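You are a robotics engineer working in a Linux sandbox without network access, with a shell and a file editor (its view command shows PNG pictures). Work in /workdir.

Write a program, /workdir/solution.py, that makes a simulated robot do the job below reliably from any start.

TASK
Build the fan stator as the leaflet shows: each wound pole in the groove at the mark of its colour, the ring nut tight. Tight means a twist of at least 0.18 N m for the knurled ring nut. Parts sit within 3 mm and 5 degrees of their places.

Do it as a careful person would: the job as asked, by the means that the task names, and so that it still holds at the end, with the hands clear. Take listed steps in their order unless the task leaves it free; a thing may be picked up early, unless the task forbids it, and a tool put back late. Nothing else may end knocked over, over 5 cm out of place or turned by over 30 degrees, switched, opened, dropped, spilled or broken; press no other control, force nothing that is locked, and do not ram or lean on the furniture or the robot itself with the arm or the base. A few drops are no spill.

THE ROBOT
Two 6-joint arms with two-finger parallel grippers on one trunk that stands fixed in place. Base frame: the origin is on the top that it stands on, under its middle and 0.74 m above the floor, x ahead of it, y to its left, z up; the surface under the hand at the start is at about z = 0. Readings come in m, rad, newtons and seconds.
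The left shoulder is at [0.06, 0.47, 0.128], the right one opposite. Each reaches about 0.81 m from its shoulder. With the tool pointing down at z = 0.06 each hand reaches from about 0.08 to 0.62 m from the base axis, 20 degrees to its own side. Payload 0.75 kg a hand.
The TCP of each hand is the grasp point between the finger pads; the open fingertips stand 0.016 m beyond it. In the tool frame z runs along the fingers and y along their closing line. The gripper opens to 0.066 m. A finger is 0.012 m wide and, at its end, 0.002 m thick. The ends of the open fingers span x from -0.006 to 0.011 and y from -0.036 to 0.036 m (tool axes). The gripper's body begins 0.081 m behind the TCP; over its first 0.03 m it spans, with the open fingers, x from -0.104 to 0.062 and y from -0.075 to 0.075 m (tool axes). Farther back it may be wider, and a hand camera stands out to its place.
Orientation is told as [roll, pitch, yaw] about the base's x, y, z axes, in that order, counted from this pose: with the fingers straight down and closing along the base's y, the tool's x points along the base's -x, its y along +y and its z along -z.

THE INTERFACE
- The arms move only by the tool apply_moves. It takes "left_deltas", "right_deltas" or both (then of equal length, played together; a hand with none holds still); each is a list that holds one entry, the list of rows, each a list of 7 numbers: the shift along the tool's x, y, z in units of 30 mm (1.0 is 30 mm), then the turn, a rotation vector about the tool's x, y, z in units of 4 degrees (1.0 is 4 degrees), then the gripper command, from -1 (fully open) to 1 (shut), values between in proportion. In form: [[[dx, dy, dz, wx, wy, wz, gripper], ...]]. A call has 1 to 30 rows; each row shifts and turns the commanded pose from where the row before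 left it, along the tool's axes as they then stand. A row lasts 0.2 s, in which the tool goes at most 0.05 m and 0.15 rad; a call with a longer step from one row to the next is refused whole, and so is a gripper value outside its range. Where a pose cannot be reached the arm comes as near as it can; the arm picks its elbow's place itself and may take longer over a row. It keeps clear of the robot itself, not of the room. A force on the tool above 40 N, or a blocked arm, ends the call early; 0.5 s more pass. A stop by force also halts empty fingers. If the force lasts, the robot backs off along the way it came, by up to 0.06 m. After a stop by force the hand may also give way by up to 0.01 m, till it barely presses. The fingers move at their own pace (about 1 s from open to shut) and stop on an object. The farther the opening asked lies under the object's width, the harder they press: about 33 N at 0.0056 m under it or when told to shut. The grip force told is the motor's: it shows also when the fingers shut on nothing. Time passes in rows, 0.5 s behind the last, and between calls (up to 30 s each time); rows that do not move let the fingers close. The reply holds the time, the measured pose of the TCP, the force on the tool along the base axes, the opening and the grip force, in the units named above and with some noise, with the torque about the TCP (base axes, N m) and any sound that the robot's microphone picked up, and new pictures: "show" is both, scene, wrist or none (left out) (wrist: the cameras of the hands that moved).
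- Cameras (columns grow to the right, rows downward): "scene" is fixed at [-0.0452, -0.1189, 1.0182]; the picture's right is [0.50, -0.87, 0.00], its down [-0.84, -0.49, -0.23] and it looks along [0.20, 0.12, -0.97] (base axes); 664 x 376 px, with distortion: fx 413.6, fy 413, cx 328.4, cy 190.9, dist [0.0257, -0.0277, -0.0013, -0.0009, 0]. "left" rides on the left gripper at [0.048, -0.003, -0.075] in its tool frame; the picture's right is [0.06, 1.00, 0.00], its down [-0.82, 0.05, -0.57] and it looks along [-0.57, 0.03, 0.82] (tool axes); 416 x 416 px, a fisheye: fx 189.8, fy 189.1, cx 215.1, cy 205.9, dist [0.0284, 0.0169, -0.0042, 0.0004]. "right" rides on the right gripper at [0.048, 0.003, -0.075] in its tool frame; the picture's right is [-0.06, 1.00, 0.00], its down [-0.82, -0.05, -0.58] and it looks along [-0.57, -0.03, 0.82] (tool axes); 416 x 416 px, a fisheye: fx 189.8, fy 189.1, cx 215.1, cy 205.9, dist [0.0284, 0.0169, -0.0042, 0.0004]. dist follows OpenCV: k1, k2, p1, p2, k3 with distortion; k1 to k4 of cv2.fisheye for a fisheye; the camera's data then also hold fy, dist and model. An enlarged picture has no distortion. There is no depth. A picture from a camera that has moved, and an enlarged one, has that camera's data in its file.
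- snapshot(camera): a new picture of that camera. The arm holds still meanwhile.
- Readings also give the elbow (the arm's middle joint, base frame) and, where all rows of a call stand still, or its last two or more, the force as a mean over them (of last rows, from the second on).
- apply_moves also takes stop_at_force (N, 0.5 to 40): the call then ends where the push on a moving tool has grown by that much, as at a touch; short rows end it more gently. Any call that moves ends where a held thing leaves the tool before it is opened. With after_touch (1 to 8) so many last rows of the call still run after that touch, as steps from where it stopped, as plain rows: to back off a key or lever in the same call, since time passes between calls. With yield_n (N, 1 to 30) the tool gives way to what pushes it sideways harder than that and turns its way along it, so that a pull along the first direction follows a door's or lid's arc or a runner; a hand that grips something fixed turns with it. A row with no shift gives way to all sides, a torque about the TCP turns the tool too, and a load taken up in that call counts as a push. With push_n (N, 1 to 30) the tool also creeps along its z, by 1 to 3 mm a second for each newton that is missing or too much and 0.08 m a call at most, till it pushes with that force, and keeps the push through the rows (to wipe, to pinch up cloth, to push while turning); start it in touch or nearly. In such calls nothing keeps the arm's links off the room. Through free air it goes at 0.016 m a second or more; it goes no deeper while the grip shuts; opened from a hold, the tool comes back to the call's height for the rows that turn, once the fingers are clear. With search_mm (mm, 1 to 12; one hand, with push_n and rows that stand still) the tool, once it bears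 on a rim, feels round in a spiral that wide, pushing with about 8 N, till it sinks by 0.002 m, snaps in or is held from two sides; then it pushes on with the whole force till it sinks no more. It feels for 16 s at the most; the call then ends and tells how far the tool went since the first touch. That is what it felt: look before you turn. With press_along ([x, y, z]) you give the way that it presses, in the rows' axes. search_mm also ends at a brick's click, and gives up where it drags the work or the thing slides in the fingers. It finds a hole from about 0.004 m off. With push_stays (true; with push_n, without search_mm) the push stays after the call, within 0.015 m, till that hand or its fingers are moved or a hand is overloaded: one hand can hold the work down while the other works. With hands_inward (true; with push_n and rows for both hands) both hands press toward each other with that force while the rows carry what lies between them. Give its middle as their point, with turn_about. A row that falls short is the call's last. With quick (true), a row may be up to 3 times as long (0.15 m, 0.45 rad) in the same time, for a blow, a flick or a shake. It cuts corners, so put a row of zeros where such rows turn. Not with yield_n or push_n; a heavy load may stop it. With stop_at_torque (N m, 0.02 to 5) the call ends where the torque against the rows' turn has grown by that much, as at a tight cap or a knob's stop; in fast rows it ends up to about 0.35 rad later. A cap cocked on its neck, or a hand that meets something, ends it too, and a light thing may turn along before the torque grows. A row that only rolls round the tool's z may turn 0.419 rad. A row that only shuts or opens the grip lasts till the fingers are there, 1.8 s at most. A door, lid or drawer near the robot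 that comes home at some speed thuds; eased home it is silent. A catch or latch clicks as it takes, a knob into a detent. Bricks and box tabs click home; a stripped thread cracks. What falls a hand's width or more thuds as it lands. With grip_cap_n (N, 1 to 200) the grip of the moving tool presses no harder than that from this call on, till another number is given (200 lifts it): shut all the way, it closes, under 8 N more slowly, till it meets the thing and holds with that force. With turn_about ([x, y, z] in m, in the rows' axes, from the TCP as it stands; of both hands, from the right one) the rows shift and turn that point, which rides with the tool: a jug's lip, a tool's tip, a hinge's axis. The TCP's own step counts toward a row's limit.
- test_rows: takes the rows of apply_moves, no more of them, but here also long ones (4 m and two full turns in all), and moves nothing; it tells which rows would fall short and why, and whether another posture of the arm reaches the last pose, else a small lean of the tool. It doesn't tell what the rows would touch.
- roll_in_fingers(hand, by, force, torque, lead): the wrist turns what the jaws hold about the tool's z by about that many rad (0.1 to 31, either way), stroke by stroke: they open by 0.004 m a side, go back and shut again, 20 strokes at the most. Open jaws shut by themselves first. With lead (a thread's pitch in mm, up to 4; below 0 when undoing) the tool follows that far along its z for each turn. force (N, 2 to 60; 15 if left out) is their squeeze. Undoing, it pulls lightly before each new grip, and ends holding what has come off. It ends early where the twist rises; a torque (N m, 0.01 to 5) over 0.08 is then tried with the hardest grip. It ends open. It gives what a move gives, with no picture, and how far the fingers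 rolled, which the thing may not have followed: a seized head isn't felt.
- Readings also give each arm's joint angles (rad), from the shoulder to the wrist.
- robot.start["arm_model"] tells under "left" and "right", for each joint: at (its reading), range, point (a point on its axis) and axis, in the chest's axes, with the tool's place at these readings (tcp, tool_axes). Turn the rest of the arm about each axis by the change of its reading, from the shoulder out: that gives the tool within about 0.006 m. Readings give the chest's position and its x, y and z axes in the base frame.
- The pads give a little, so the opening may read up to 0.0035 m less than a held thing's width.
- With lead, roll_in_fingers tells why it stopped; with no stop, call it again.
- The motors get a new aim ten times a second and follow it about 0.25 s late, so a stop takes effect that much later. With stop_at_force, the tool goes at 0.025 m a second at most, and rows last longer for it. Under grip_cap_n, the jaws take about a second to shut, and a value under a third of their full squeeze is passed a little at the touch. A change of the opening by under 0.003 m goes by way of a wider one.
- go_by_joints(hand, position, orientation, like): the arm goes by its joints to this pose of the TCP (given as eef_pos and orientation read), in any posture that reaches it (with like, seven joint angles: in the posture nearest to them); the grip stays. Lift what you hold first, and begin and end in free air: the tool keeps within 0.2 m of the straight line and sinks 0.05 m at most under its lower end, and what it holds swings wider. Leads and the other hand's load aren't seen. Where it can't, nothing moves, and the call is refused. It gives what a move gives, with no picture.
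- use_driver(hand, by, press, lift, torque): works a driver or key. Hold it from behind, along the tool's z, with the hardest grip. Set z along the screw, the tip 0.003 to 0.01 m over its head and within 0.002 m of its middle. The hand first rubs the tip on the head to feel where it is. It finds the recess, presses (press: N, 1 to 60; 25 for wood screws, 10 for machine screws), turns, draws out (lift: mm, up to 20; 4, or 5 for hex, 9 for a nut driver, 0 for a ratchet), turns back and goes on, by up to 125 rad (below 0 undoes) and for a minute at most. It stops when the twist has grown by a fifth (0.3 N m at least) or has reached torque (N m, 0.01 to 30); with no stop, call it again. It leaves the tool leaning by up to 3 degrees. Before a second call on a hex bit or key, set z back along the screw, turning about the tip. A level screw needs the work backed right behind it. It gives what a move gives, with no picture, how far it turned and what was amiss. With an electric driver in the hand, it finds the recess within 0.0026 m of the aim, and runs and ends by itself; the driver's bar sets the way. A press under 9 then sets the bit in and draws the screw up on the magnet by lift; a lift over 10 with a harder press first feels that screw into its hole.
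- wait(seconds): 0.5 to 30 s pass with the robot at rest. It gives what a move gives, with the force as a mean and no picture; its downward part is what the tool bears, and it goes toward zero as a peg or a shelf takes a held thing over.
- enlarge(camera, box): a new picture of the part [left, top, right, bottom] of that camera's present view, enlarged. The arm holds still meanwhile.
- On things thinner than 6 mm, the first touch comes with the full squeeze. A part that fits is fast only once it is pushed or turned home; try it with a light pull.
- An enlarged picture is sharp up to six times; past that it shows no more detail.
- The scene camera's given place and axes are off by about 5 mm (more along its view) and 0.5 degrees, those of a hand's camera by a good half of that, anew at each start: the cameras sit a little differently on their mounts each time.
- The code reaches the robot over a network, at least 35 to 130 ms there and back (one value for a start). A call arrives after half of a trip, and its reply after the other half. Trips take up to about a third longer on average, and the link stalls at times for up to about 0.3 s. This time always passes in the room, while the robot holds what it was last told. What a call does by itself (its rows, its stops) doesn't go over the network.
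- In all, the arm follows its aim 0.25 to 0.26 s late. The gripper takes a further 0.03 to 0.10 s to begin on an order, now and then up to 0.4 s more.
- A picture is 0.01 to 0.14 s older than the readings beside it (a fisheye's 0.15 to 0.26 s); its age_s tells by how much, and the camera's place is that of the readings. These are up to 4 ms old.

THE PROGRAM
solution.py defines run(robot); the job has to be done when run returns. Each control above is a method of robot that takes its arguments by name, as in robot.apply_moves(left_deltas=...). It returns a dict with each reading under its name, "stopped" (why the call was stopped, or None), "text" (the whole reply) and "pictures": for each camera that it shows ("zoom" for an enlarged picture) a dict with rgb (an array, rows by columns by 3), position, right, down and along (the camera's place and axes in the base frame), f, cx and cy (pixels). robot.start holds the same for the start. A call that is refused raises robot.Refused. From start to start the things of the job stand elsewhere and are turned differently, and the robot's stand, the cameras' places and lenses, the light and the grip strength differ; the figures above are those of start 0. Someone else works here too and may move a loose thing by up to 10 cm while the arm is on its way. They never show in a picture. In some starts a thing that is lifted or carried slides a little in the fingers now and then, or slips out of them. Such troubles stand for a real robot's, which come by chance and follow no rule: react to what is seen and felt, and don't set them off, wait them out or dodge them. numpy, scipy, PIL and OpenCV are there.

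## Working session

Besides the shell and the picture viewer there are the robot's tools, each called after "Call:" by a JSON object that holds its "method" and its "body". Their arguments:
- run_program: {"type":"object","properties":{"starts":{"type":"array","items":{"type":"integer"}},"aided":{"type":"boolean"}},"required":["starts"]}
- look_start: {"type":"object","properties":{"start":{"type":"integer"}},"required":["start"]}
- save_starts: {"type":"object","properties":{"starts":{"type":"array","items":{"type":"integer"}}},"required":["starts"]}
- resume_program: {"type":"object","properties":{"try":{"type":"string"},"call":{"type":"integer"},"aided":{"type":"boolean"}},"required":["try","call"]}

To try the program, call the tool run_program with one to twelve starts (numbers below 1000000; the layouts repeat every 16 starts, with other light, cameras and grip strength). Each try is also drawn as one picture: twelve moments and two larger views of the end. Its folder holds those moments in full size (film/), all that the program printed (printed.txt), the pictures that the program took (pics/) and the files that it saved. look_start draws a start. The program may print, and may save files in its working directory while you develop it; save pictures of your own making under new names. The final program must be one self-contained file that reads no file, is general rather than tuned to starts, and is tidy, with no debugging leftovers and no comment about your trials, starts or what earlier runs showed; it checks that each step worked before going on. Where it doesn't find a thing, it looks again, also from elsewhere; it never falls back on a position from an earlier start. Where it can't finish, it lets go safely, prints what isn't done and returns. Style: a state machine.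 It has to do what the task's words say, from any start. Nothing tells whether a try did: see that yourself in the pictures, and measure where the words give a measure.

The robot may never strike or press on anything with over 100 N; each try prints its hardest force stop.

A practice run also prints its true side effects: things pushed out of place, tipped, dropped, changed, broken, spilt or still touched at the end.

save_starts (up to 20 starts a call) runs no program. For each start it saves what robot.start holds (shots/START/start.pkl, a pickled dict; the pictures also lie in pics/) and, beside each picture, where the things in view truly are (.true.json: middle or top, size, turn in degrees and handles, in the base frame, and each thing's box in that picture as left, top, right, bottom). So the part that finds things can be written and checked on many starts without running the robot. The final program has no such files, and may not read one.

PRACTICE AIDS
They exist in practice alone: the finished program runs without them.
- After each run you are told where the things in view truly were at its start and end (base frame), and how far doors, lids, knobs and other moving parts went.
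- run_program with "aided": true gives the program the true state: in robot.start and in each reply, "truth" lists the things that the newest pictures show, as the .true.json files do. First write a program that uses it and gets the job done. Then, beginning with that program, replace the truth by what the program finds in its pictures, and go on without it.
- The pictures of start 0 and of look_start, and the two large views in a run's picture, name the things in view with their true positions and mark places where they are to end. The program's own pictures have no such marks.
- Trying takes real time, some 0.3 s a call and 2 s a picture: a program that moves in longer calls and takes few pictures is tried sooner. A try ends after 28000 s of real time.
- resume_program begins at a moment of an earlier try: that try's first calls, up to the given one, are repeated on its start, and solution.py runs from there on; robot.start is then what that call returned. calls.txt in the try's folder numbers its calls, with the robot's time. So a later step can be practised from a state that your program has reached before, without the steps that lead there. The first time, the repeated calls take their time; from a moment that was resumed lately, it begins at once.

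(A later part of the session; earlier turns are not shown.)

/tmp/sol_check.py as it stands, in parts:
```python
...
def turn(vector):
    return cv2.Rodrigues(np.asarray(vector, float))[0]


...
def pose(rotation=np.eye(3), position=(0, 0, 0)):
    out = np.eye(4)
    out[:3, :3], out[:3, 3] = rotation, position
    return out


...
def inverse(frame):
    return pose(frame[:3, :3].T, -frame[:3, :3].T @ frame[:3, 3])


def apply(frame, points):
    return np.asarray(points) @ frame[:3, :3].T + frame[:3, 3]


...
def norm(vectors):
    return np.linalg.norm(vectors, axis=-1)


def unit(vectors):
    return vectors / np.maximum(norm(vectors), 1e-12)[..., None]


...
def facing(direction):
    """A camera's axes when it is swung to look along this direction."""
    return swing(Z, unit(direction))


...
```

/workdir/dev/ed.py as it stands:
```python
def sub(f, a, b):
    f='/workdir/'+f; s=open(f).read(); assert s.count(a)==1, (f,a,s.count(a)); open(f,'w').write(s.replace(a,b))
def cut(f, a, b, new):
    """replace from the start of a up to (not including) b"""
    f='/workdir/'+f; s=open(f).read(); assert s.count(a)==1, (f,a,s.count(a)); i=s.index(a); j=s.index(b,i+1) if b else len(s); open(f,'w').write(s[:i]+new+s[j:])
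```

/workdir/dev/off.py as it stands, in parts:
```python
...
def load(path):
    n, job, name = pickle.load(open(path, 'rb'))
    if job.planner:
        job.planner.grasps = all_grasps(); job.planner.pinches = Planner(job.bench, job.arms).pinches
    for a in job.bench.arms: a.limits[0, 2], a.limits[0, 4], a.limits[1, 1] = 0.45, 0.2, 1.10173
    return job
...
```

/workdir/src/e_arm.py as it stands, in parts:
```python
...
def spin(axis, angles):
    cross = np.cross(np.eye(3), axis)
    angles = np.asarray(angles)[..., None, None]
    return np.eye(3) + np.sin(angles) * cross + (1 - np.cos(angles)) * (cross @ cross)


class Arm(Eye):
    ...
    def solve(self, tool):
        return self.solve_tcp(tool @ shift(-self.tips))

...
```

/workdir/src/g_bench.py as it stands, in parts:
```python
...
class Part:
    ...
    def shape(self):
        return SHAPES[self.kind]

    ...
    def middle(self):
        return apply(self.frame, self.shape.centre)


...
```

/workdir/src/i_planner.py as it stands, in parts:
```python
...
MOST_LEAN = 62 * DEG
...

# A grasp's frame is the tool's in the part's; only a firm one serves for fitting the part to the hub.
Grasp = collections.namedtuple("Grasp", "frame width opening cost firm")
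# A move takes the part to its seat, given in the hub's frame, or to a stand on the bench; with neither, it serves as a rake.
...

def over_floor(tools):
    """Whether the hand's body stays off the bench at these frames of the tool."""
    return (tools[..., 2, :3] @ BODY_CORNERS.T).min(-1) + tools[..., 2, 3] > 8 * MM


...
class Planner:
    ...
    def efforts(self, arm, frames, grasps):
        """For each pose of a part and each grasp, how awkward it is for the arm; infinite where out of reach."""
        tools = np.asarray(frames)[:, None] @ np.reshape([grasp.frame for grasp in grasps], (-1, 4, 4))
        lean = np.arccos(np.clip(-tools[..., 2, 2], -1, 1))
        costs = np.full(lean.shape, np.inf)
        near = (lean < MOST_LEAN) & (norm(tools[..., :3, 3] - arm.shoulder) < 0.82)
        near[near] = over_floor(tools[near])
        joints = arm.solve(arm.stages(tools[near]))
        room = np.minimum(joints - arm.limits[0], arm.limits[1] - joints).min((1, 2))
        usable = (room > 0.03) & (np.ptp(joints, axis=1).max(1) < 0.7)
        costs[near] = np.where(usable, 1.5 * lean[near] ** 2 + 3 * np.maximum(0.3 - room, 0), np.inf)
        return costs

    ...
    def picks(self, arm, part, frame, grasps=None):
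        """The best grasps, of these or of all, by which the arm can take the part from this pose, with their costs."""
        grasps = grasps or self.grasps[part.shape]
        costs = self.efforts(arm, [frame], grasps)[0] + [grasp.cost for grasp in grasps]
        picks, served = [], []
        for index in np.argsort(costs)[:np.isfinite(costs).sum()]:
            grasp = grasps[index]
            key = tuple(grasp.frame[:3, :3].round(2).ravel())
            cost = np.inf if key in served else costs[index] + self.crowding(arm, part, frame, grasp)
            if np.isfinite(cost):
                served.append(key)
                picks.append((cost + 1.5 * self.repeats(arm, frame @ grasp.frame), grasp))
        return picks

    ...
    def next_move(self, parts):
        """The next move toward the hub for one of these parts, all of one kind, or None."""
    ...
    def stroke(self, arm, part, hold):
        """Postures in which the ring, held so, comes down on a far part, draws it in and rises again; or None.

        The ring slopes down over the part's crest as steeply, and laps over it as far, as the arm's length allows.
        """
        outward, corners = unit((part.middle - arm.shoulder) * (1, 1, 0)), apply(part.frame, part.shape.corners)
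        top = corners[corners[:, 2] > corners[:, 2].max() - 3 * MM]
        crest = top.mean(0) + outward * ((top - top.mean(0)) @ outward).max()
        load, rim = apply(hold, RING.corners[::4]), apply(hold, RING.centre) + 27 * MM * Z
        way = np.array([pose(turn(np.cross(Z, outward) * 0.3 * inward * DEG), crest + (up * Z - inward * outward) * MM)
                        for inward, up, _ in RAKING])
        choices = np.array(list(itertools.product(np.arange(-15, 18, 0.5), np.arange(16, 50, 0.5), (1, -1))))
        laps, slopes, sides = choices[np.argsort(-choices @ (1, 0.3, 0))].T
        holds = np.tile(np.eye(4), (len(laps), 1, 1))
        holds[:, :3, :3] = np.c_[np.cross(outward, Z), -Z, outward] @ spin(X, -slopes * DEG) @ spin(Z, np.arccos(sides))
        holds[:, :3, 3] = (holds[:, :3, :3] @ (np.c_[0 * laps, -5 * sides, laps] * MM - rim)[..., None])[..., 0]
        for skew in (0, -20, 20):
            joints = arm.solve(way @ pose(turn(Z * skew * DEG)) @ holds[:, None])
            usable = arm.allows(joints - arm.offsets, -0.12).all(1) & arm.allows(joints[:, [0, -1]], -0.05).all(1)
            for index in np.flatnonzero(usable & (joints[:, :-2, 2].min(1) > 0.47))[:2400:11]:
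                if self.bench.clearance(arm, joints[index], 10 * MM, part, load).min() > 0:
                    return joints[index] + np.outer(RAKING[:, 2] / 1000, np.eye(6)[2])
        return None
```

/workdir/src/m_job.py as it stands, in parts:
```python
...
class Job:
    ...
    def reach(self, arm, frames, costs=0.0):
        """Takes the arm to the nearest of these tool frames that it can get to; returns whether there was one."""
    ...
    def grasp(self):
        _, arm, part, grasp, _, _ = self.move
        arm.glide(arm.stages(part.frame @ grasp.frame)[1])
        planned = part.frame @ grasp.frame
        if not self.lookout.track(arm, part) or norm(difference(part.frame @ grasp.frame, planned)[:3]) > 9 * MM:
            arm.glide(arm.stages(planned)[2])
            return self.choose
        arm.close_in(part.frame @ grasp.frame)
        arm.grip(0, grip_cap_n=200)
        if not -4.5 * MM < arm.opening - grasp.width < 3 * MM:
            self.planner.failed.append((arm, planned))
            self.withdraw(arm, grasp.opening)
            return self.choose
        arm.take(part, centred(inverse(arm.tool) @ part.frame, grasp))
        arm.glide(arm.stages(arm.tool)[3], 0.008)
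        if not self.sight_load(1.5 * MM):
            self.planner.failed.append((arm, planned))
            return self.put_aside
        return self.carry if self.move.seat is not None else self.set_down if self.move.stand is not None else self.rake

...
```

```bash
cd /workdir; cat src/h_lookout.py
```

```text
# ---------------------------------------------------------------- keeping the map true

class Lookout:
    """Looks through the cameras and enters what they show in the map."""

    def __init__(self, bench):
        self.bench, self.poles = bench, PoleFinder()

    def screens(self, eye, point, parts):
        """Those of the parts, and of the fingers, that may hide the surroundings of the point from the camera."""
        to_camera = inverse(eye.camera)
        return eye.screens() + [(part.shape, to_camera @ part.frame) for part in parts if norm(part.middle - point) < 0.15]

    def sight_hub(self, eye):
        """The bare hub's pose in the frame of a camera that may be some degrees off, or None."""
        view = eye.close_up(self.bench.hub[:3, 3], 0.09)
        frame = view and hub_by_marks(view, inverse(view.frame) @ self.bench.hub)
        if frame is None:
            return None
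        fit = Fit(view, HUB, screens=eye.screens())
        frame = fit.refine(frame)
        return frame if fit.quality > 0.3 and (view.frame @ frame)[2, 2] > np.cos(12 * DEG) else None

    def search_hub(self, eye):
        """Finds the hub anywhere in the middle of the bench; returns whether it did."""
        before = self.bench.hub
        view = eye.close_up(before[:3, 3], 0.24)
        if view is None:
            return False
        self.bench.move_hub(guess_hub(view, before, self.bench.filled()))
        if not self.track_hub(eye, (0.02, 0.1)):
            self.bench.move_hub(before)
            return False
        hub, lens = self.bench.hub, eye.camera[:3, 3]
        foot = lens + (hub[:3, 3] - lens) * lens[2] / (lens[2] - hub[2, 3])
        self.bench.move_hub(pose(swing(hub[:3, 2], Z) @ hub[:3, :3], foot))
        return True

    def track_hub(self, eye, slack=(0.004, 0.02)):
        """Corrects the hub's pose from a close picture; returns whether the hub is about where it was."""
        bench = self.bench
        view = eye.close_up(apply(bench.hub, DISC_TOP * Z), 0.076)
        if view is None:
            return False
        others = [part for part in bench.parts if part.seat is None or part.shape is not POLE]
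        fit = Fit(view, assembly(bench.filled()), screens=self.screens(eye, bench.hub[:3, 3], others))
        frame = fit.refine(fit.slide(inverse(view.frame) @ bench.hub, 7 * MM), (9, 6, 4, 3, 2, 2), slack)
        if fit.quality > 0.26:
            bench.move_hub(view.frame @ frame)
        return fit.quality > 0.26

    def spot_hub(self, eye):
        """Corrects the hub's pose, also where it has been pushed aside; returns whether it showed."""
        return self.track_hub(eye) or self.search_hub(eye) and self.track_hub(eye)

    def part_fit(self, eye, part):
        """A fit for a close picture of the part, and the reaches that narrow it down; None where it's out of sight."""
        view = eye.close_up(part.middle, part.shape.radius + 7 * MM)
        if view is None:
            return None, None
        others = [other for other in self.bench.parts if other is not part]
        screens = self.screens(eye, part.middle, others) + [(HUB_CORE, inverse(view.frame) @ self.bench.hub)]
        scale = view.focus[0] / norm(part.middle - view.frame[:3, 3]) * MM
        return Fit(view, part.shape, part.kind, screens), np.maximum(np.array([2, 1.5, 1.1, 0.8, 0.55, 0.4, 0.35]) * scale, 1.5)

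    def track(self, eye, part):
        """Corrects a part's pose from a close picture; returns whether the part is about where it was."""
        fit, reaches = self.part_fit(eye, part)
        if fit is None:
            return False
        frame = fit.refine(fit.slide(inverse(eye.camera) @ part.frame, 6 * MM), reaches)
        if fit.quality > 0.25:
            part.frame = eye.camera @ frame
        return fit.quality > 0.25

    def height_over(self, eye, part, seat):
        """How far above its seat a part shows in its groove or on the shaft; None where it doesn't show there."""
        before, base = part.frame, self.bench.hub @ seat
        part.frame = base @ shift(8 * MM * Z)
        fit, reaches = self.part_fit(eye, part)
        part.frame = before
        if fit is None:
            return None
        if part.shape is NUT:
            fit.shape = NUT_FACE
        frames = [inverse(eye.camera) @ base @ shift(height * MM * Z) for height in np.arange(-1.5, 20, 1.5)]
        play = raster(5, 0.4 * MM).reshape(-1, 3) @ frames[0][:3, :3].T
        scores = np.array([fit.scan(frame, play, reaches[4]) for frame in frames])
        level, move = np.unravel_index(scores.argmax(), scores.shape)
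        frame = eye.camera @ fit.refine(shift(play[move]) @ frames[level], reaches[3:], (0.001, 0.02))
        if fit.quality < (0.28 if part.shape is NUT else 0.22):
            return None
        part.frame = frame
        return (inverse(base) @ frame)[2, 3]

    def seatings(self, eye, parts):
        """For each of these fitted parts that shows, its height over its seat and its twist in the groove."""
        found = {}
        for part in parts:
            if part.shape is not POLE:
                height = self.height_over(eye, part, part.seat)
                if height is not None:
                    found[part] = height, 0.0
            elif self.track(eye, part):
                frame = inverse(self.bench.hub @ part.seat) @ part.frame
                found[part] = apply(frame, POLE.centre)[2] - POLE.centre[2], turn_vector(frame[:3, :3])[2]
        return found

    def track_load(self, arm, doubt, guided=None):
        """Measures how the part sits in the fingers; returns whether it showed there.

        It counts as unmoved but for the doubt, or as guided to that pose, unless it fits clearly better otherwise.
        """
        part = arm.load
        fit, reaches = self.part_fit(arm, part)
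        tool, pads = inverse(arm.camera) @ arm.tool, apply(inverse(part.hold), -3 * MM * Z)
        kept = fit.refine(tool @ part.hold, reaches[1:], (doubt, doubt / 0.05), pads)
        found = [(1.1 * fit.evidence, fit.quality, kept)]
        if guided is not None:
            frame = fit.refine(fit.slide(inverse(arm.camera) @ guided, 2 * MM), reaches[2:], (0.002, 0.02))
            found.append((1.25 * fit.evidence, fit.quality, frame))
        slides = np.array([(x, 0, z) for x in np.arange(-6, 6.1, 0.5) for z in np.arange(-3, 9, 1.5)]) * MM @ tool[:3, :3].T
        for angles in (np.arange(-9, 10, 3), np.r_[-48:-11:4, 12:49:4]):
            pivoted = [nudged(kept, np.r_[0, 0, 0, tool[:3, 1] * angle * DEG], pads) for angle in angles]
            scores = np.array([fit.scan(frame, slides, reaches[4]) for frame in pivoted])
            ranking = np.argsort(-scores.max(1))[:2]
            for index in ranking:
                frame = fit.refine(shift(slides[scores[index].argmax()]) @ pivoted[index], reaches[2:], (0.003, 0.1), pads)
                found.append((fit.evidence, fit.quality, frame))
            if max(quality for _, quality, _ in found) > 0.27 and abs(angles[ranking[0]]) < 9:
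                break
        _, quality, frame = max(found, key=lambda entry: entry[0])
        if quality > 0.18:
            part.hold = inverse(tool) @ frame
            part.frame = arm.tool @ part.hold
        return quality > 0.18

    def examine(self, eye, kind, point, known=None):
        """The pose of a part of this kind that lies near the point, or None."""
        view = eye.close_up(point, SHAPES[kind].radius + 12 * MM)
        if view is None:
            return None
        if kind in MARKS:
            frame, score = self.poles.find(view, kind, point, known)
            convincing = score > 0.8
        else:
            screens = eye.screens() + [(HUB_CORE, inverse(view.frame) @ self.bench.hub)]
            frame, score = find_round(view, SHAPES[kind], point, known, screens)
            convincing = score > (0.32 if kind == COPPER or known is not None or abs(frame[2, 2]) > 0.7 else 0.42)
        if not convincing:
            return None
        corners = apply(frame, SHAPES[kind].corners)
        ground = DISC_TOP * (norm((corners - self.bench.hub[:3, 3])[:, :2]) < MARK_RADIUS)
        return frame if -0.015 < (corners[:, 2] - ground).min() < 0.07 else None

    def taken(self, part, frame):
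        """Whether another part is where this pose would put the part."""
        return any(norm(apply(frame, part.shape.centre) - other.middle) < (20 if POLE in (part.shape, other.shape) else 8) * MM
                   for other in self.bench.parts if other is not part)

    def revisit(self, eye, part):
        """Examines a loose part anew; returns whether it is still there."""
        frame = self.examine(eye, part.kind, part.middle, part.frame)
        if frame is None or self.taken(part, frame):
            return self.track(eye, part)
        part.frame, part.seen_from = frame, norm(part.middle - eye.camera[:3, 3])
        return True

    def check_on(self, eye, part):
        """Brings the map up to date for a loose part and its surroundings."""
        near = [other for other in self.bench.parts if other is not part and other.loose and norm(other.middle - part.middle) < 0.075]
        if not self.revisit(eye, part):
            self.bench.parts.remove(part)
        for other in near:
            self.revisit(eye, other)
        self.look(eye, 0.3)

    def strays(self, view, kind, reach):
        """Places on the bench or the hub where the picture has this kind's colour and the map has nothing."""
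        bench, lens = self.bench, view.frame[:3, 3]
        masks = [(np.uint8((view.share(kind) > 0.5) & (norm(view.chroma) > 0.095)), 70)]
        if kind == COPPER and kind in self.missing():
            masks.append((np.uint8(view.share(BLACK) > 0.5), 400))
        known = [apply(part.frame, part.shape.centre + (part.shape.corners - part.shape.centre) * 1.2) for part in bench.parts
                 if part.seat is None or part.kind == kind or kind == COPPER or part.kind == YELLOW and kind == BRASS]
        known += [apply(bench.hub, mark + raster(3, 12 * MM).reshape(-1, 3)) for mark in MARK_PLACES]
        places = []
        for mask, least in masks:
            for corners in known:
                if apply(inverse(view.frame), corners)[:, 2].min() > 0:
                    cv2.fillConvexPoly(mask, cv2.convexHull(view.project(corners).round().astype(np.int32)), 0)
            _, _, stats, middles = cv2.connectedComponentsWithStats(cv2.morphologyEx(mask, cv2.MORPH_CLOSE, np.ones((3, 3))))
            for area, pixel in sorted(zip(stats[1:, cv2.CC_STAT_AREA], middles[1:]), key=lambda blob: -blob[0])[:60]:
                ray = view.ray(pixel)
                for ground, radius in ((4 * MM, np.inf), (HUB_TOP, 0.06), (HUB_TOP + 17 * MM, 0.035)):
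                    distance = (SHAPES[kind].centre[2] + ground - lens[2]) / min(ray[2], -1e-3)
                    point = lens + distance * ray
                    to_leaflet = inverse(bench.leaflet)
                    printed = LEAFLET.cast(apply(to_leaflet, lens), (to_leaflet[:3, :3] @ ray)[None])[0][0] < distance + 0.04
                    if (0 < distance < reach and least < area * (distance / view.focus[0] / MM) ** 2 < 4000 and not printed
                            and (np.abs(point - bench.middle)[:2] < (0.36, 0.62)).all()
                            and norm((point - bench.hub[:3, 3])[:2]) < radius):
                        places.append(point)
        return places

    def look(self, eye, reach=0.45):
        """Takes a wide picture and examines whatever the map doesn't explain or knows only from afar."""
        view, parts = eye.snapshot(), self.bench.parts
        if isinstance(eye, Arm):
            self.bench.paint(view)
        for part in parts:
            if part.loose and norm(part.middle - view.frame[:3, 3]) < part.seen_from - 0.12:
                self.revisit(eye, part)
        for kind in SHAPES:
            tried = []
            for point in self.strays(view, kind, reach):
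                explained = [part.middle for part in parts if part.seat is None or kind not in self.missing()]
                if any(norm(point - other) < 28 * MM for other in tried + explained):
                    continue
                tried.append(point)
                frame = self.examine(eye, kind, point)
                if frame is not None:
                    self.enter(view, Part(kind, frame, norm(point - view.frame[:3, 3])))
        return view

    def enter(self, view, new):
        """Adds a part; where that makes one too many, the one that has left its place goes."""
        parts = self.bench.parts
        if self.taken(new, new.frame):
            return
        alike = [part for part in parts if part.kind == new.kind]
        if len(alike) == LEAFLET_STEPS.count(new.kind):
            share = view.share(new.kind)

            def presence(part):
                pixels = view.project(part.middle + raster(12, 3 * MM))
                return sample(share, pixels).mean() + 0.1 * (1 - view.inside(pixels).mean()) + 0.3 * norm(part.middle - new.middle)

            parts.remove(min(alike, key=lambda part: presence(part) + (part.hold is not None)))
        parts.append(new)

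    def missing(self):
        kinds = [part.kind for part in self.bench.parts]
        return [kind for kind in SHAPES if kinds.count(kind) < LEAFLET_STEPS.count(kind)]
```

```bash
cd /workdir; cp -r src keep/src_067; python - <<'E'
import sys; sys.path.insert(0,'dev')
from ed import *
P='src/i_planner.py'; J='src/m_job.py'
sub(P,'''# A grasp's frame is the tool's in the part's; only a firm one serves for fitting the part to the hub.
Grasp = collections.namedtuple("Grasp", "frame width opening cost firm")''',
'''# A grasp's frame is the tool's in the part's. Only a firm one serves for fitting the part to the hub;
# a rough one takes a far part by whatever flanks it shows, and may strain the arm's reach.
Grasp = collections.namedtuple("Grasp", "frame width opening cost firm rough", defaults=[False])''')
sub(P,'''def over_floor(tools):''','''def facing(outward):
    """The axes of a level tool that points this way, with its fingers one above the other."""
    return np.c_[np.cross(outward, Z), -Z, outward]


def snatches(part, shoulder):
    """Rough grasps from the side of this shoulder, where the wide fingers would close on about parallel flanks."""
    points, grasps = apply(part.frame, part.shape.points[::3]) - part.middle, []
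    tips = np.array(list(itertools.product(range(-24, 25, 3), [0], range(-15, 13, 3)))) * MM
    for skew, slope in itertools.product((0, -25, 25), range(20, 54, 3)):
        axes = turn(Z * skew * DEG) @ facing(unit((part.middle - shoulder) * (1, 1, 0))) @ spin(X, -slope * DEG) @ spin(Z, np.pi / 2)
        across, along, ahead = np.moveaxis(points @ axes - tips[:, None], -1, 0)
        bite = np.minimum(-ahead, 5 * MM - 0.34 * ahead - np.abs(across))
        (low, high), (inner_low, inner_high) = ((np.where(bite > edge, along, 1).min(1), np.where(bite > edge, along, -1).max(1))
                                                for edge in (-2 * MM, 3 * MM))
        wedge = (high - low) - (inner_high - inner_low)
        for index in np.flatnonzero((inner_high - inner_low > 9 * MM) & (wedge < 6 * MM) & (high - low < WIDEST - 8 * MM)):
            frame = inverse(part.frame) @ pose(axes, part.middle + axes @ (tips[index] + Y * (low + high)[index] / 2))
            cost = 1.5 + wedge[index] / (5 * MM) + norm(tips[index] - 8 * MM * Z) / (25 * MM)
            grasps += [Grasp(frame @ pose(spin(Z, flip)), (high - low)[index], WIDEST, cost, False, True) for flip in (0, np.pi)]
    return grasps


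def over_floor(tools):''')
sub(P,'''        costs = np.full(lean.shape, np.inf)
        near = (lean < MOST_LEAN) & (norm''','''        costs, rough = np.full(lean.shape, np.inf), np.broadcast_to([grasp.rough for grasp in grasps], lean.shape)
        near = (lean < MOST_LEAN + 10 * DEG * rough) & (norm''')
sub(P,'''        usable = (room > 0.03) &''','''        usable = (room > 0.03 - 0.12 * rough[near]) &''')
sub(P,'''        grasps = grasps or self.grasps[part.shape]
''','''        far = frame is part.frame and min(norm(part.middle - one.shoulder) for one in self.arms) > 0.62
        grasps = grasps or self.grasps[part.shape] + (snatches(part, arm.shoulder) if far else [])
''')
sub(P,'''np.c_[np.cross(outward, Z), -Z, outward] @ spin(X, -slopes''','''facing(outward) @ spin(X, -slopes''')
sub(J,'''        if not -4.5 * MM < arm.opening - grasp.width < 3 * MM:
''','''        if grasp.rough and arm.opening > 6 * MM:
            self.move = self.move._replace(grasp=grasp._replace(width=arm.opening))
        elif not -4.5 * MM < arm.opening - grasp.width < 3 * MM:
''')
E
cat > dev/t_snatch.py <<'E'
from off import *
import time
for ck in sys.argv[1:]:
    job=load('/workdir/runs/%s.pkl'%ck); pl=job.planner; pl.failed=[]
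    for p in job.bench.parts:
        arm=job.arms[0]; R=norm((p.middle-arm.shoulder)[:2])
        if p.seat is None and p.hold is None and R>0.66:
            t=time.time(); pk=pl.picks(arm,p,p.frame); t1=time.time()-t
            up=p.frame[2,:3].round(2)
            best=sorted(pk,key=lambda x:x[0])[:1]
            s=''
            for c,g in best:
                T=p.frame@g.frame; s='best %.2f rough=%d w=%.0f slope=%.0f camup=%d tip-mid=%s q=%s'%(c,g.rough,g.width*1e3,np.degrees(np.arcsin(-T[2,2])),T[2,0]>0,((T[:3,3]-p.middle)*1e3).round(),arm.solve(T).round(2))
            t=time.time(); m=pl.next_move([p]) if pk else None
            print(ck,p.name,p.middle.round(3),'R=%.3f'%R,'up',up,'picks',len(pk),sum(g.rough for _,g in pk),'%.1fs'%t1,s,'\n    move',m and (round(m.cost,2),m.grasp.rough,m.stand is not None and (m.stand[:3,3].round(3),m.stand[2,:3].round(2))),'%.1fs'%(time.time()-t))
E
cd dev; python t_snatch.py 067_start61/ck0046 067_start78/ck0048 067_start78/ck0390 067_start61/ck0432 067_start93/ck0466 067_start77/ck0554 067_start94/ck0411
```

```text
067_start61/ck0046 red pole [0.34 0.17 0.03] R=0.704 up [0.01 0.   1.  ] picks 43 41 3.5s best 1.98 rough=0 w=12 slope=46 camup=0 tip-mid=[-1. -5. 16.] q=[ 1.11  0.85  1.    0.27  0.55 -0.38] 
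    move (np.float64(3.82), False, (array([0.1, 0. , 0. ]), array([0., 0., 1.]))) 4.1s
067_start61/ck0046 yellow pole [0.19 0.26 0.03] R=0.742 up [ 0.01 -0.    1.  ] picks 26 25 1.4s best 3.30 rough=0 w=14 slope=30 camup=0 tip-mid=[ 8. -1. 16.] q=[ 1.49  0.98  0.88 -0.97  0.46  1.14] 
    move (np.float64(5.55), True, (array([ 0.08, -0.05,  0.  ]), array([0., 0., 1.]))) 1.6s
067_start61/ck0046 blue pole [0.3  0.32 0.02] R=0.822 up [-0. -0.  1.] picks 0 0 0.5s  
    move None 0.0s
067_start78/ck0048 yellow pole [0.09 0.32 0.02] R=0.788 up [-0.02 -0.    1.  ] picks 2 2 0.7s best 5.33 rough=1 w=17 slope=26 camup=0 tip-mid=[ 7. -3. 15.] q=[ 1.53  1.16  0.61  0.04  0.26 -0.04] 
    move (np.float64(9.0), True, (array([0.03, 0.09, 0.  ]), array([0., 0., 1.]))) 0.8s
067_start78/ck0048 blue pole [0.38 0.31 0.02] R=0.846 up [ 0.   -0.01  1.  ] picks 0 0 0.6s  
    move None 0.0s
067_start78/ck0390 yellow pole [0.09 0.22 0.02] R=0.687 up [ 0. -0.  1.] picks 31 31 4.2s best 2.63 rough=1 w=42 slope=53 camup=0 tip-mid=[ 3.  8. -5.] q=[ 1.53  0.93  0.88  0.    0.69 -0.01] 
    move (np.float64(4.45), True, (array([ 0.18, -0.25,  0.01]), array([0., 0., 1.]))) 3.3s
067_start61/ck0432 blue pole [0.28 0.28 0.02] R=0.788 up [ 0.18 -0.81  0.56] picks 4 4 0.5s best 5.15 rough=1 w=17 slope=32 camup=0 tip-mid=[-8. -8.  6.] q=[ 1.29  1.18  0.54 -0.02  0.41  0.02] 
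    move (np.float64(6.07), True, (array([0.18, 0.09, 0.  ]), array([0., 0., 1.]))) 0.8s
067_start93/ck0466 blue pole [0.29 0.29 0.02] R=0.790 up [ 0.19 -0.82  0.54] picks 4 4 0.5s best 5.34 rough=1 w=16 slope=29 camup=0 tip-mid=[-6. -6. 11.] q=[ 1.29  1.18  0.57 -0.02  0.33  0.02] 
    move (np.float64(6.29), True, (array([0.18, 0.05, 0.  ]), array([0., 0., 1.]))) 0.8s
067_start77/ck0554 blue pole [0.26 0.29 0.02] R=0.781 up [-0.76 -0.64 -0.01] picks 5 5 0.6s best 4.94 rough=1 w=32 slope=35 camup=0 tip-mid=[-5. -7. -1.] q=[ 1.32  1.18  0.52 -0.01  0.48  0.01] 
    move (np.float64(6.76), True, (array([ 0.15, -0.02, -0.  ]), array([ 0.31, -0.95,  0.  ]))) 5.0s
067_start94/ck0411 blue pole [0.35 0.21 0.01] R=0.738 up [0.3  0.95 0.06] picks 12 12 2.6s best 4.39 rough=1 w=47 slope=44 camup=0 tip-mid=[4. 3. 0.] q=[ 1.17  1.08  0.66  0.    0.6  -0.01] 
    move (np.float64(7.32), True, (array([0.24, 0.16, 0.01]), array([0.31, 0.95, 0.  ]))) 5.2s
067_start94/ck0411 yellow pole [0.09 0.26 0.02] R=0.733 up [ 0.01 -0.    1.  ] picks 26 26 1.6s best 3.56 rough=1 w=41 slope=44 camup=0 tip-mid=[ 3. 11. -6.] q=[ 1.53  1.1   0.62  0.01  0.62 -0.01] 
    move (np.float64(5.61), True, (array([ 0.03, -0.11,  0.  ]), array([0., 0., 1.]))) 2.2s
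067_start94/ck0411 connection ring [0.38 0.26 0.  ] R=0.793 up [ 0. -0. -1.] picks 0 0 0.3s  
    move None 0.0s
```

```bash
cd /workdir; grep -n "STATE\|PRINT\|PLAN" runs/067_start77/log.txt | awk -F: '$1>0' | sed -E 's/  +/ /g' | cut -c1-200 | tail -75 | head -60; cat src/d_finders.py | sed -n 60,125p
```

```text
390:[406 t590] PLAN None cpu 0.3
392:[406 t590] PLAN ('3.5', 'right', 'connection ring', [328 -237 16], 'up', [0.0 0.0 1.0], 'z', [0.7 -0.3 -0.7], 'y', [0 1 0], [2 -1 7], 'op 66', ('stand', [318 -232 35], [-0.9 0.3 -0.0])) cpu 0.9
393:[406 t590] STATE approach real 704
396:[409 t597] STATE grasp real 712
401:[415 t607] STATE set_down real 719
407:[428 t625] STATE choose real 738
408:[428 t625] PLAN None cpu 0.4
410:[428 t625] PLAN ('0.5', 'right', 'connection ring', [317 -228 34], 'up', [-0.9 0.3 0.0], 'z', [1.0 -0.3 0.0], 'y', [0 0 1], [-20 5 5], 'op 24', 'seat') cpu 0.1
411:[428 t625] STATE approach real 739
413:[431 t631] STATE grasp real 744
418:[438 t641] STATE rake real 751
432:[451 t673] STATE rake real 787
443:[463 t708] STATE rake real 821
455:[472 t725] STATE rake real 841
467:[484 t763] STATE rake real 878
478:[494 t784] STATE rake real 901
489:[504 t803] STATE rake real 923
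500:[513 t820] STATE put_aside real 943
502:[514 t820] STATE set_down real 944
509:[528 t840] STATE choose real 967
510:[528 t840] PLAN None cpu 0.4
511:[528 t840] PLAN None cpu 0.0
512:[528 t840] PLAN None cpu 0.4
513:[528 t840] PLAN None cpu 0.0
514:[528 t840] STATE survey real 968
527:[554 t884] STATE choose real 1012
528:[554 t884] PLAN None cpu 0.4
529:[554 t884] PLAN None cpu 0.0
530:[554 t884] PLAN None cpu 0.4
531:[554 t884] PLAN None cpu 0.0
532:[554 t884] STATE survey real 1013
546:[584 t937] STATE choose real 1071
547:[584 t937] PLAN None cpu 0.4
548:[584 t937] PLAN None cpu 0.0
549:[584 t937] PLAN None cpu 0.3
550:[584 t937] PLAN None cpu 0.0
551:[584 t937] STATE survey real 1072
562:[609 t983] STATE choose real 1115
563:[609 t983] PLAN None cpu 0.4
564:[609 t983] PLAN None cpu 0.0
565:[609 t983] PLAN None cpu 0.4
566:[609 t983] PLAN None cpu 0.0
567:[609 t983] STATE survey real 1116
575:[625 t1011] STATE choose real 1150
576:[625 t1011] PLAN None cpu 0.3
578:[625 t1011] PLAN ('1.2', 'right', 'connection ring', [258 171 12], 'up', [-0.2 0.9 -0.3], 'z', [-0.3 -1.0 0.0], 'y', [0 0 1], [5 20 5], 'op 24', 'seat') cpu 0.1
579:[625 t1011] STATE approach real 1150
584:[630 t1020] STATE choose real 1163
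585:[630 t1020] PLAN None cpu 0.2
587:[630 t1020] PLAN ('1.4', 'right', 'connection ring', [251 157 12], 'up', [0.4 0.7 -0.6], 'z', [-0.9 -0.5 0.0], 'y', [0 0 1], [18 10 5], 'op 24', 'seat') cpu 0.1
588:[630 t1020] STATE approach real 1164
590:[633 t1025] STATE choose real 1169
591:[633 t1025] PLAN None cpu 0.3
593:[633 t1025] PLAN ('0.8', 'right', 'connection ring', [245 145 33], 'up', [-1.0 -0.0 0.0], 'z', [0.9 0.5 -0.0], 'y', [0 0 1], [-18 -11 5], 'op 24', 'seat') cpu 0.7
594:[633 t1025] STATE approach real 1170
597:[636 t1033] STATE choose real 1177
598:[636 t1033] PLAN None cpu 0.4
599:[636 t1033] PLAN None cpu 0.4
600:[636 t1033] PLAN None cpu 0.3
601:[636 t1033] PLAN None cpu 0.3
        near = cv2.dilate((solid >= 0).astype(np.uint8).reshape(56, 56), np.ones((7, 7))).ravel() > 0
        pixels = view.pixels(points)
        common = either = 0
        for material, share in zip((PLASTIC, COPPER), shares):
            drawn = (POLE.material_of(solid) == material)[near & view.inside(pixels)]
            shown = sample(share, pixels[None])[0][near & view.inside(pixels)]
            common, either = common + (drawn * shown).sum(), either + np.maximum(drawn, shown).sum()
        return common / max(either, 1)

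    def find(self, view, colour, point, known=None):
        """The pose in the base frame, and its score, of the pole of this colour near the point."""
        shares, fit = (view.share(colour), view.share(COPPER)), Fit(view, POLE, colour)
        to_camera = inverse(view.frame)
        middle = apply(to_camera, point)
        for radius in (36 * MM, 28 * MM):
            grid = middle + raster(40, radius / 20).reshape(-1, 3) @ facing(middle).T
            weight = sample(shares[0] + 0.5 * shares[1], view.pixels(grid)[None])[0] * (norm(grid - middle) < radius)
            if weight.sum() < 20:
                return None, 0.0
            middle = weight @ grid / weight.sum()
        frames = self.guesses(view, shares, middle)
        if known is not None:
            frames.append(fit.slide(to_camera @ known, 5 * MM))
        scale = view.focus[0] / middle[2] * MM
        found = []
        for frame in frames:
            frame = fit.refine(frame, np.maximum(np.array([3, 2.2, 1.6, 1.2, 0.9, 0.7, 0.5, 0.4]) * scale, 1.5))
            placed = view.frame @ frame
            lowest = apply(placed, POLE.corners)[:, 2].min()
            resting = (POLE_RESTS @ placed[2, :3]).max() > np.cos(6 * DEG)
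            score = self.agreement(view, shares, frame) + 0.5 * fit.quality + 0.02 * resting
            found.append((score - 10 * max(0, -lowest - 6 * MM), len(found), placed))
        return max(found)[::-2] if found else (None, 0.0)


def find_round(view, shape, point, known=None, screens=()):
    """The pose in the base frame, and its score, of the ring or the nut near the point; a level one is preferred."""
    to_camera = inverse(view.frame)
    scale = view.focus[0] / apply(to_camera, point)[2] * MM
    fit = rough = Fit(view, shape, screens=screens)
    leans = [(0, 1), (27, 6), (85, 8)]
    if shape is RING:
        rough, leans = Fit(view.merged(2.6 * scale), MERGED_RING, screens=screens), leans + [(155, 6), (180, 1)]
        body, coloured = BLACK, np.maximum(view.share(BLACK, 0.05), view.share(COPPER) * 0.5)
    else:
        body, coloured = BRASS, cv2.dilate(view.share(BRASS) * np.float32(norm(view.chroma) < 0.21), np.ones((3, 3)))

    def rated(guess):
        level = abs(guess[2, 2]) > np.cos(3 * DEG)
        slack = (0.01, 0.01 if level else 0.3)
        frame = rough.slide(rough.slide(to_camera @ guess, 16 * MM), 3 * MM)
        frame = rough.refine(frame, np.maximum(np.array([0.15, 0.11, 0.07]) * shape.radius / MM * scale, 1.5), slack)
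        frame = fit.refine(frame, np.maximum(np.array([1.2, 0.9, 0.7, 0.5, 0.4]) * scale, 1.5), slack)
        match = np.clip(2 * fit.cover(frame, body, coloured) - 0.4, 0, 1)
        return match * fit.evidence * (1.2 if level else 1), match * fit.quality, view.frame @ frame

    found = [rated(pose(turn(heading(2 * np.pi * k / count) * lean * DEG), point) @ shift(-shape.centre))
             for lean, count in leans for k in range(count)] + ([] if known is None else [rated(known)])
    best = max(found, key=lambda entry: entry[0])[2]
    face, axis = apply(best, 2 * shape.centre), best[:3, 2]
    sight = unit(face - view.frame[:3, 3])
    for normal in (Z * np.sign(axis[2]), 2 * (axis @ sight) * sight - axis):
        found.append(rated(pose(swing(axis, normal) @ best[:3, :3], face) @ shift(-2 * shape.centre)))
    _, score, frame = max(found, key=lambda entry: entry[0])
    if shape is NUT and frame[:3, 2] @ (Z if known is None else known[:3, 2] + 0.3 * Z) < 0:
        frame = frame @ turned_over(NUT)
```

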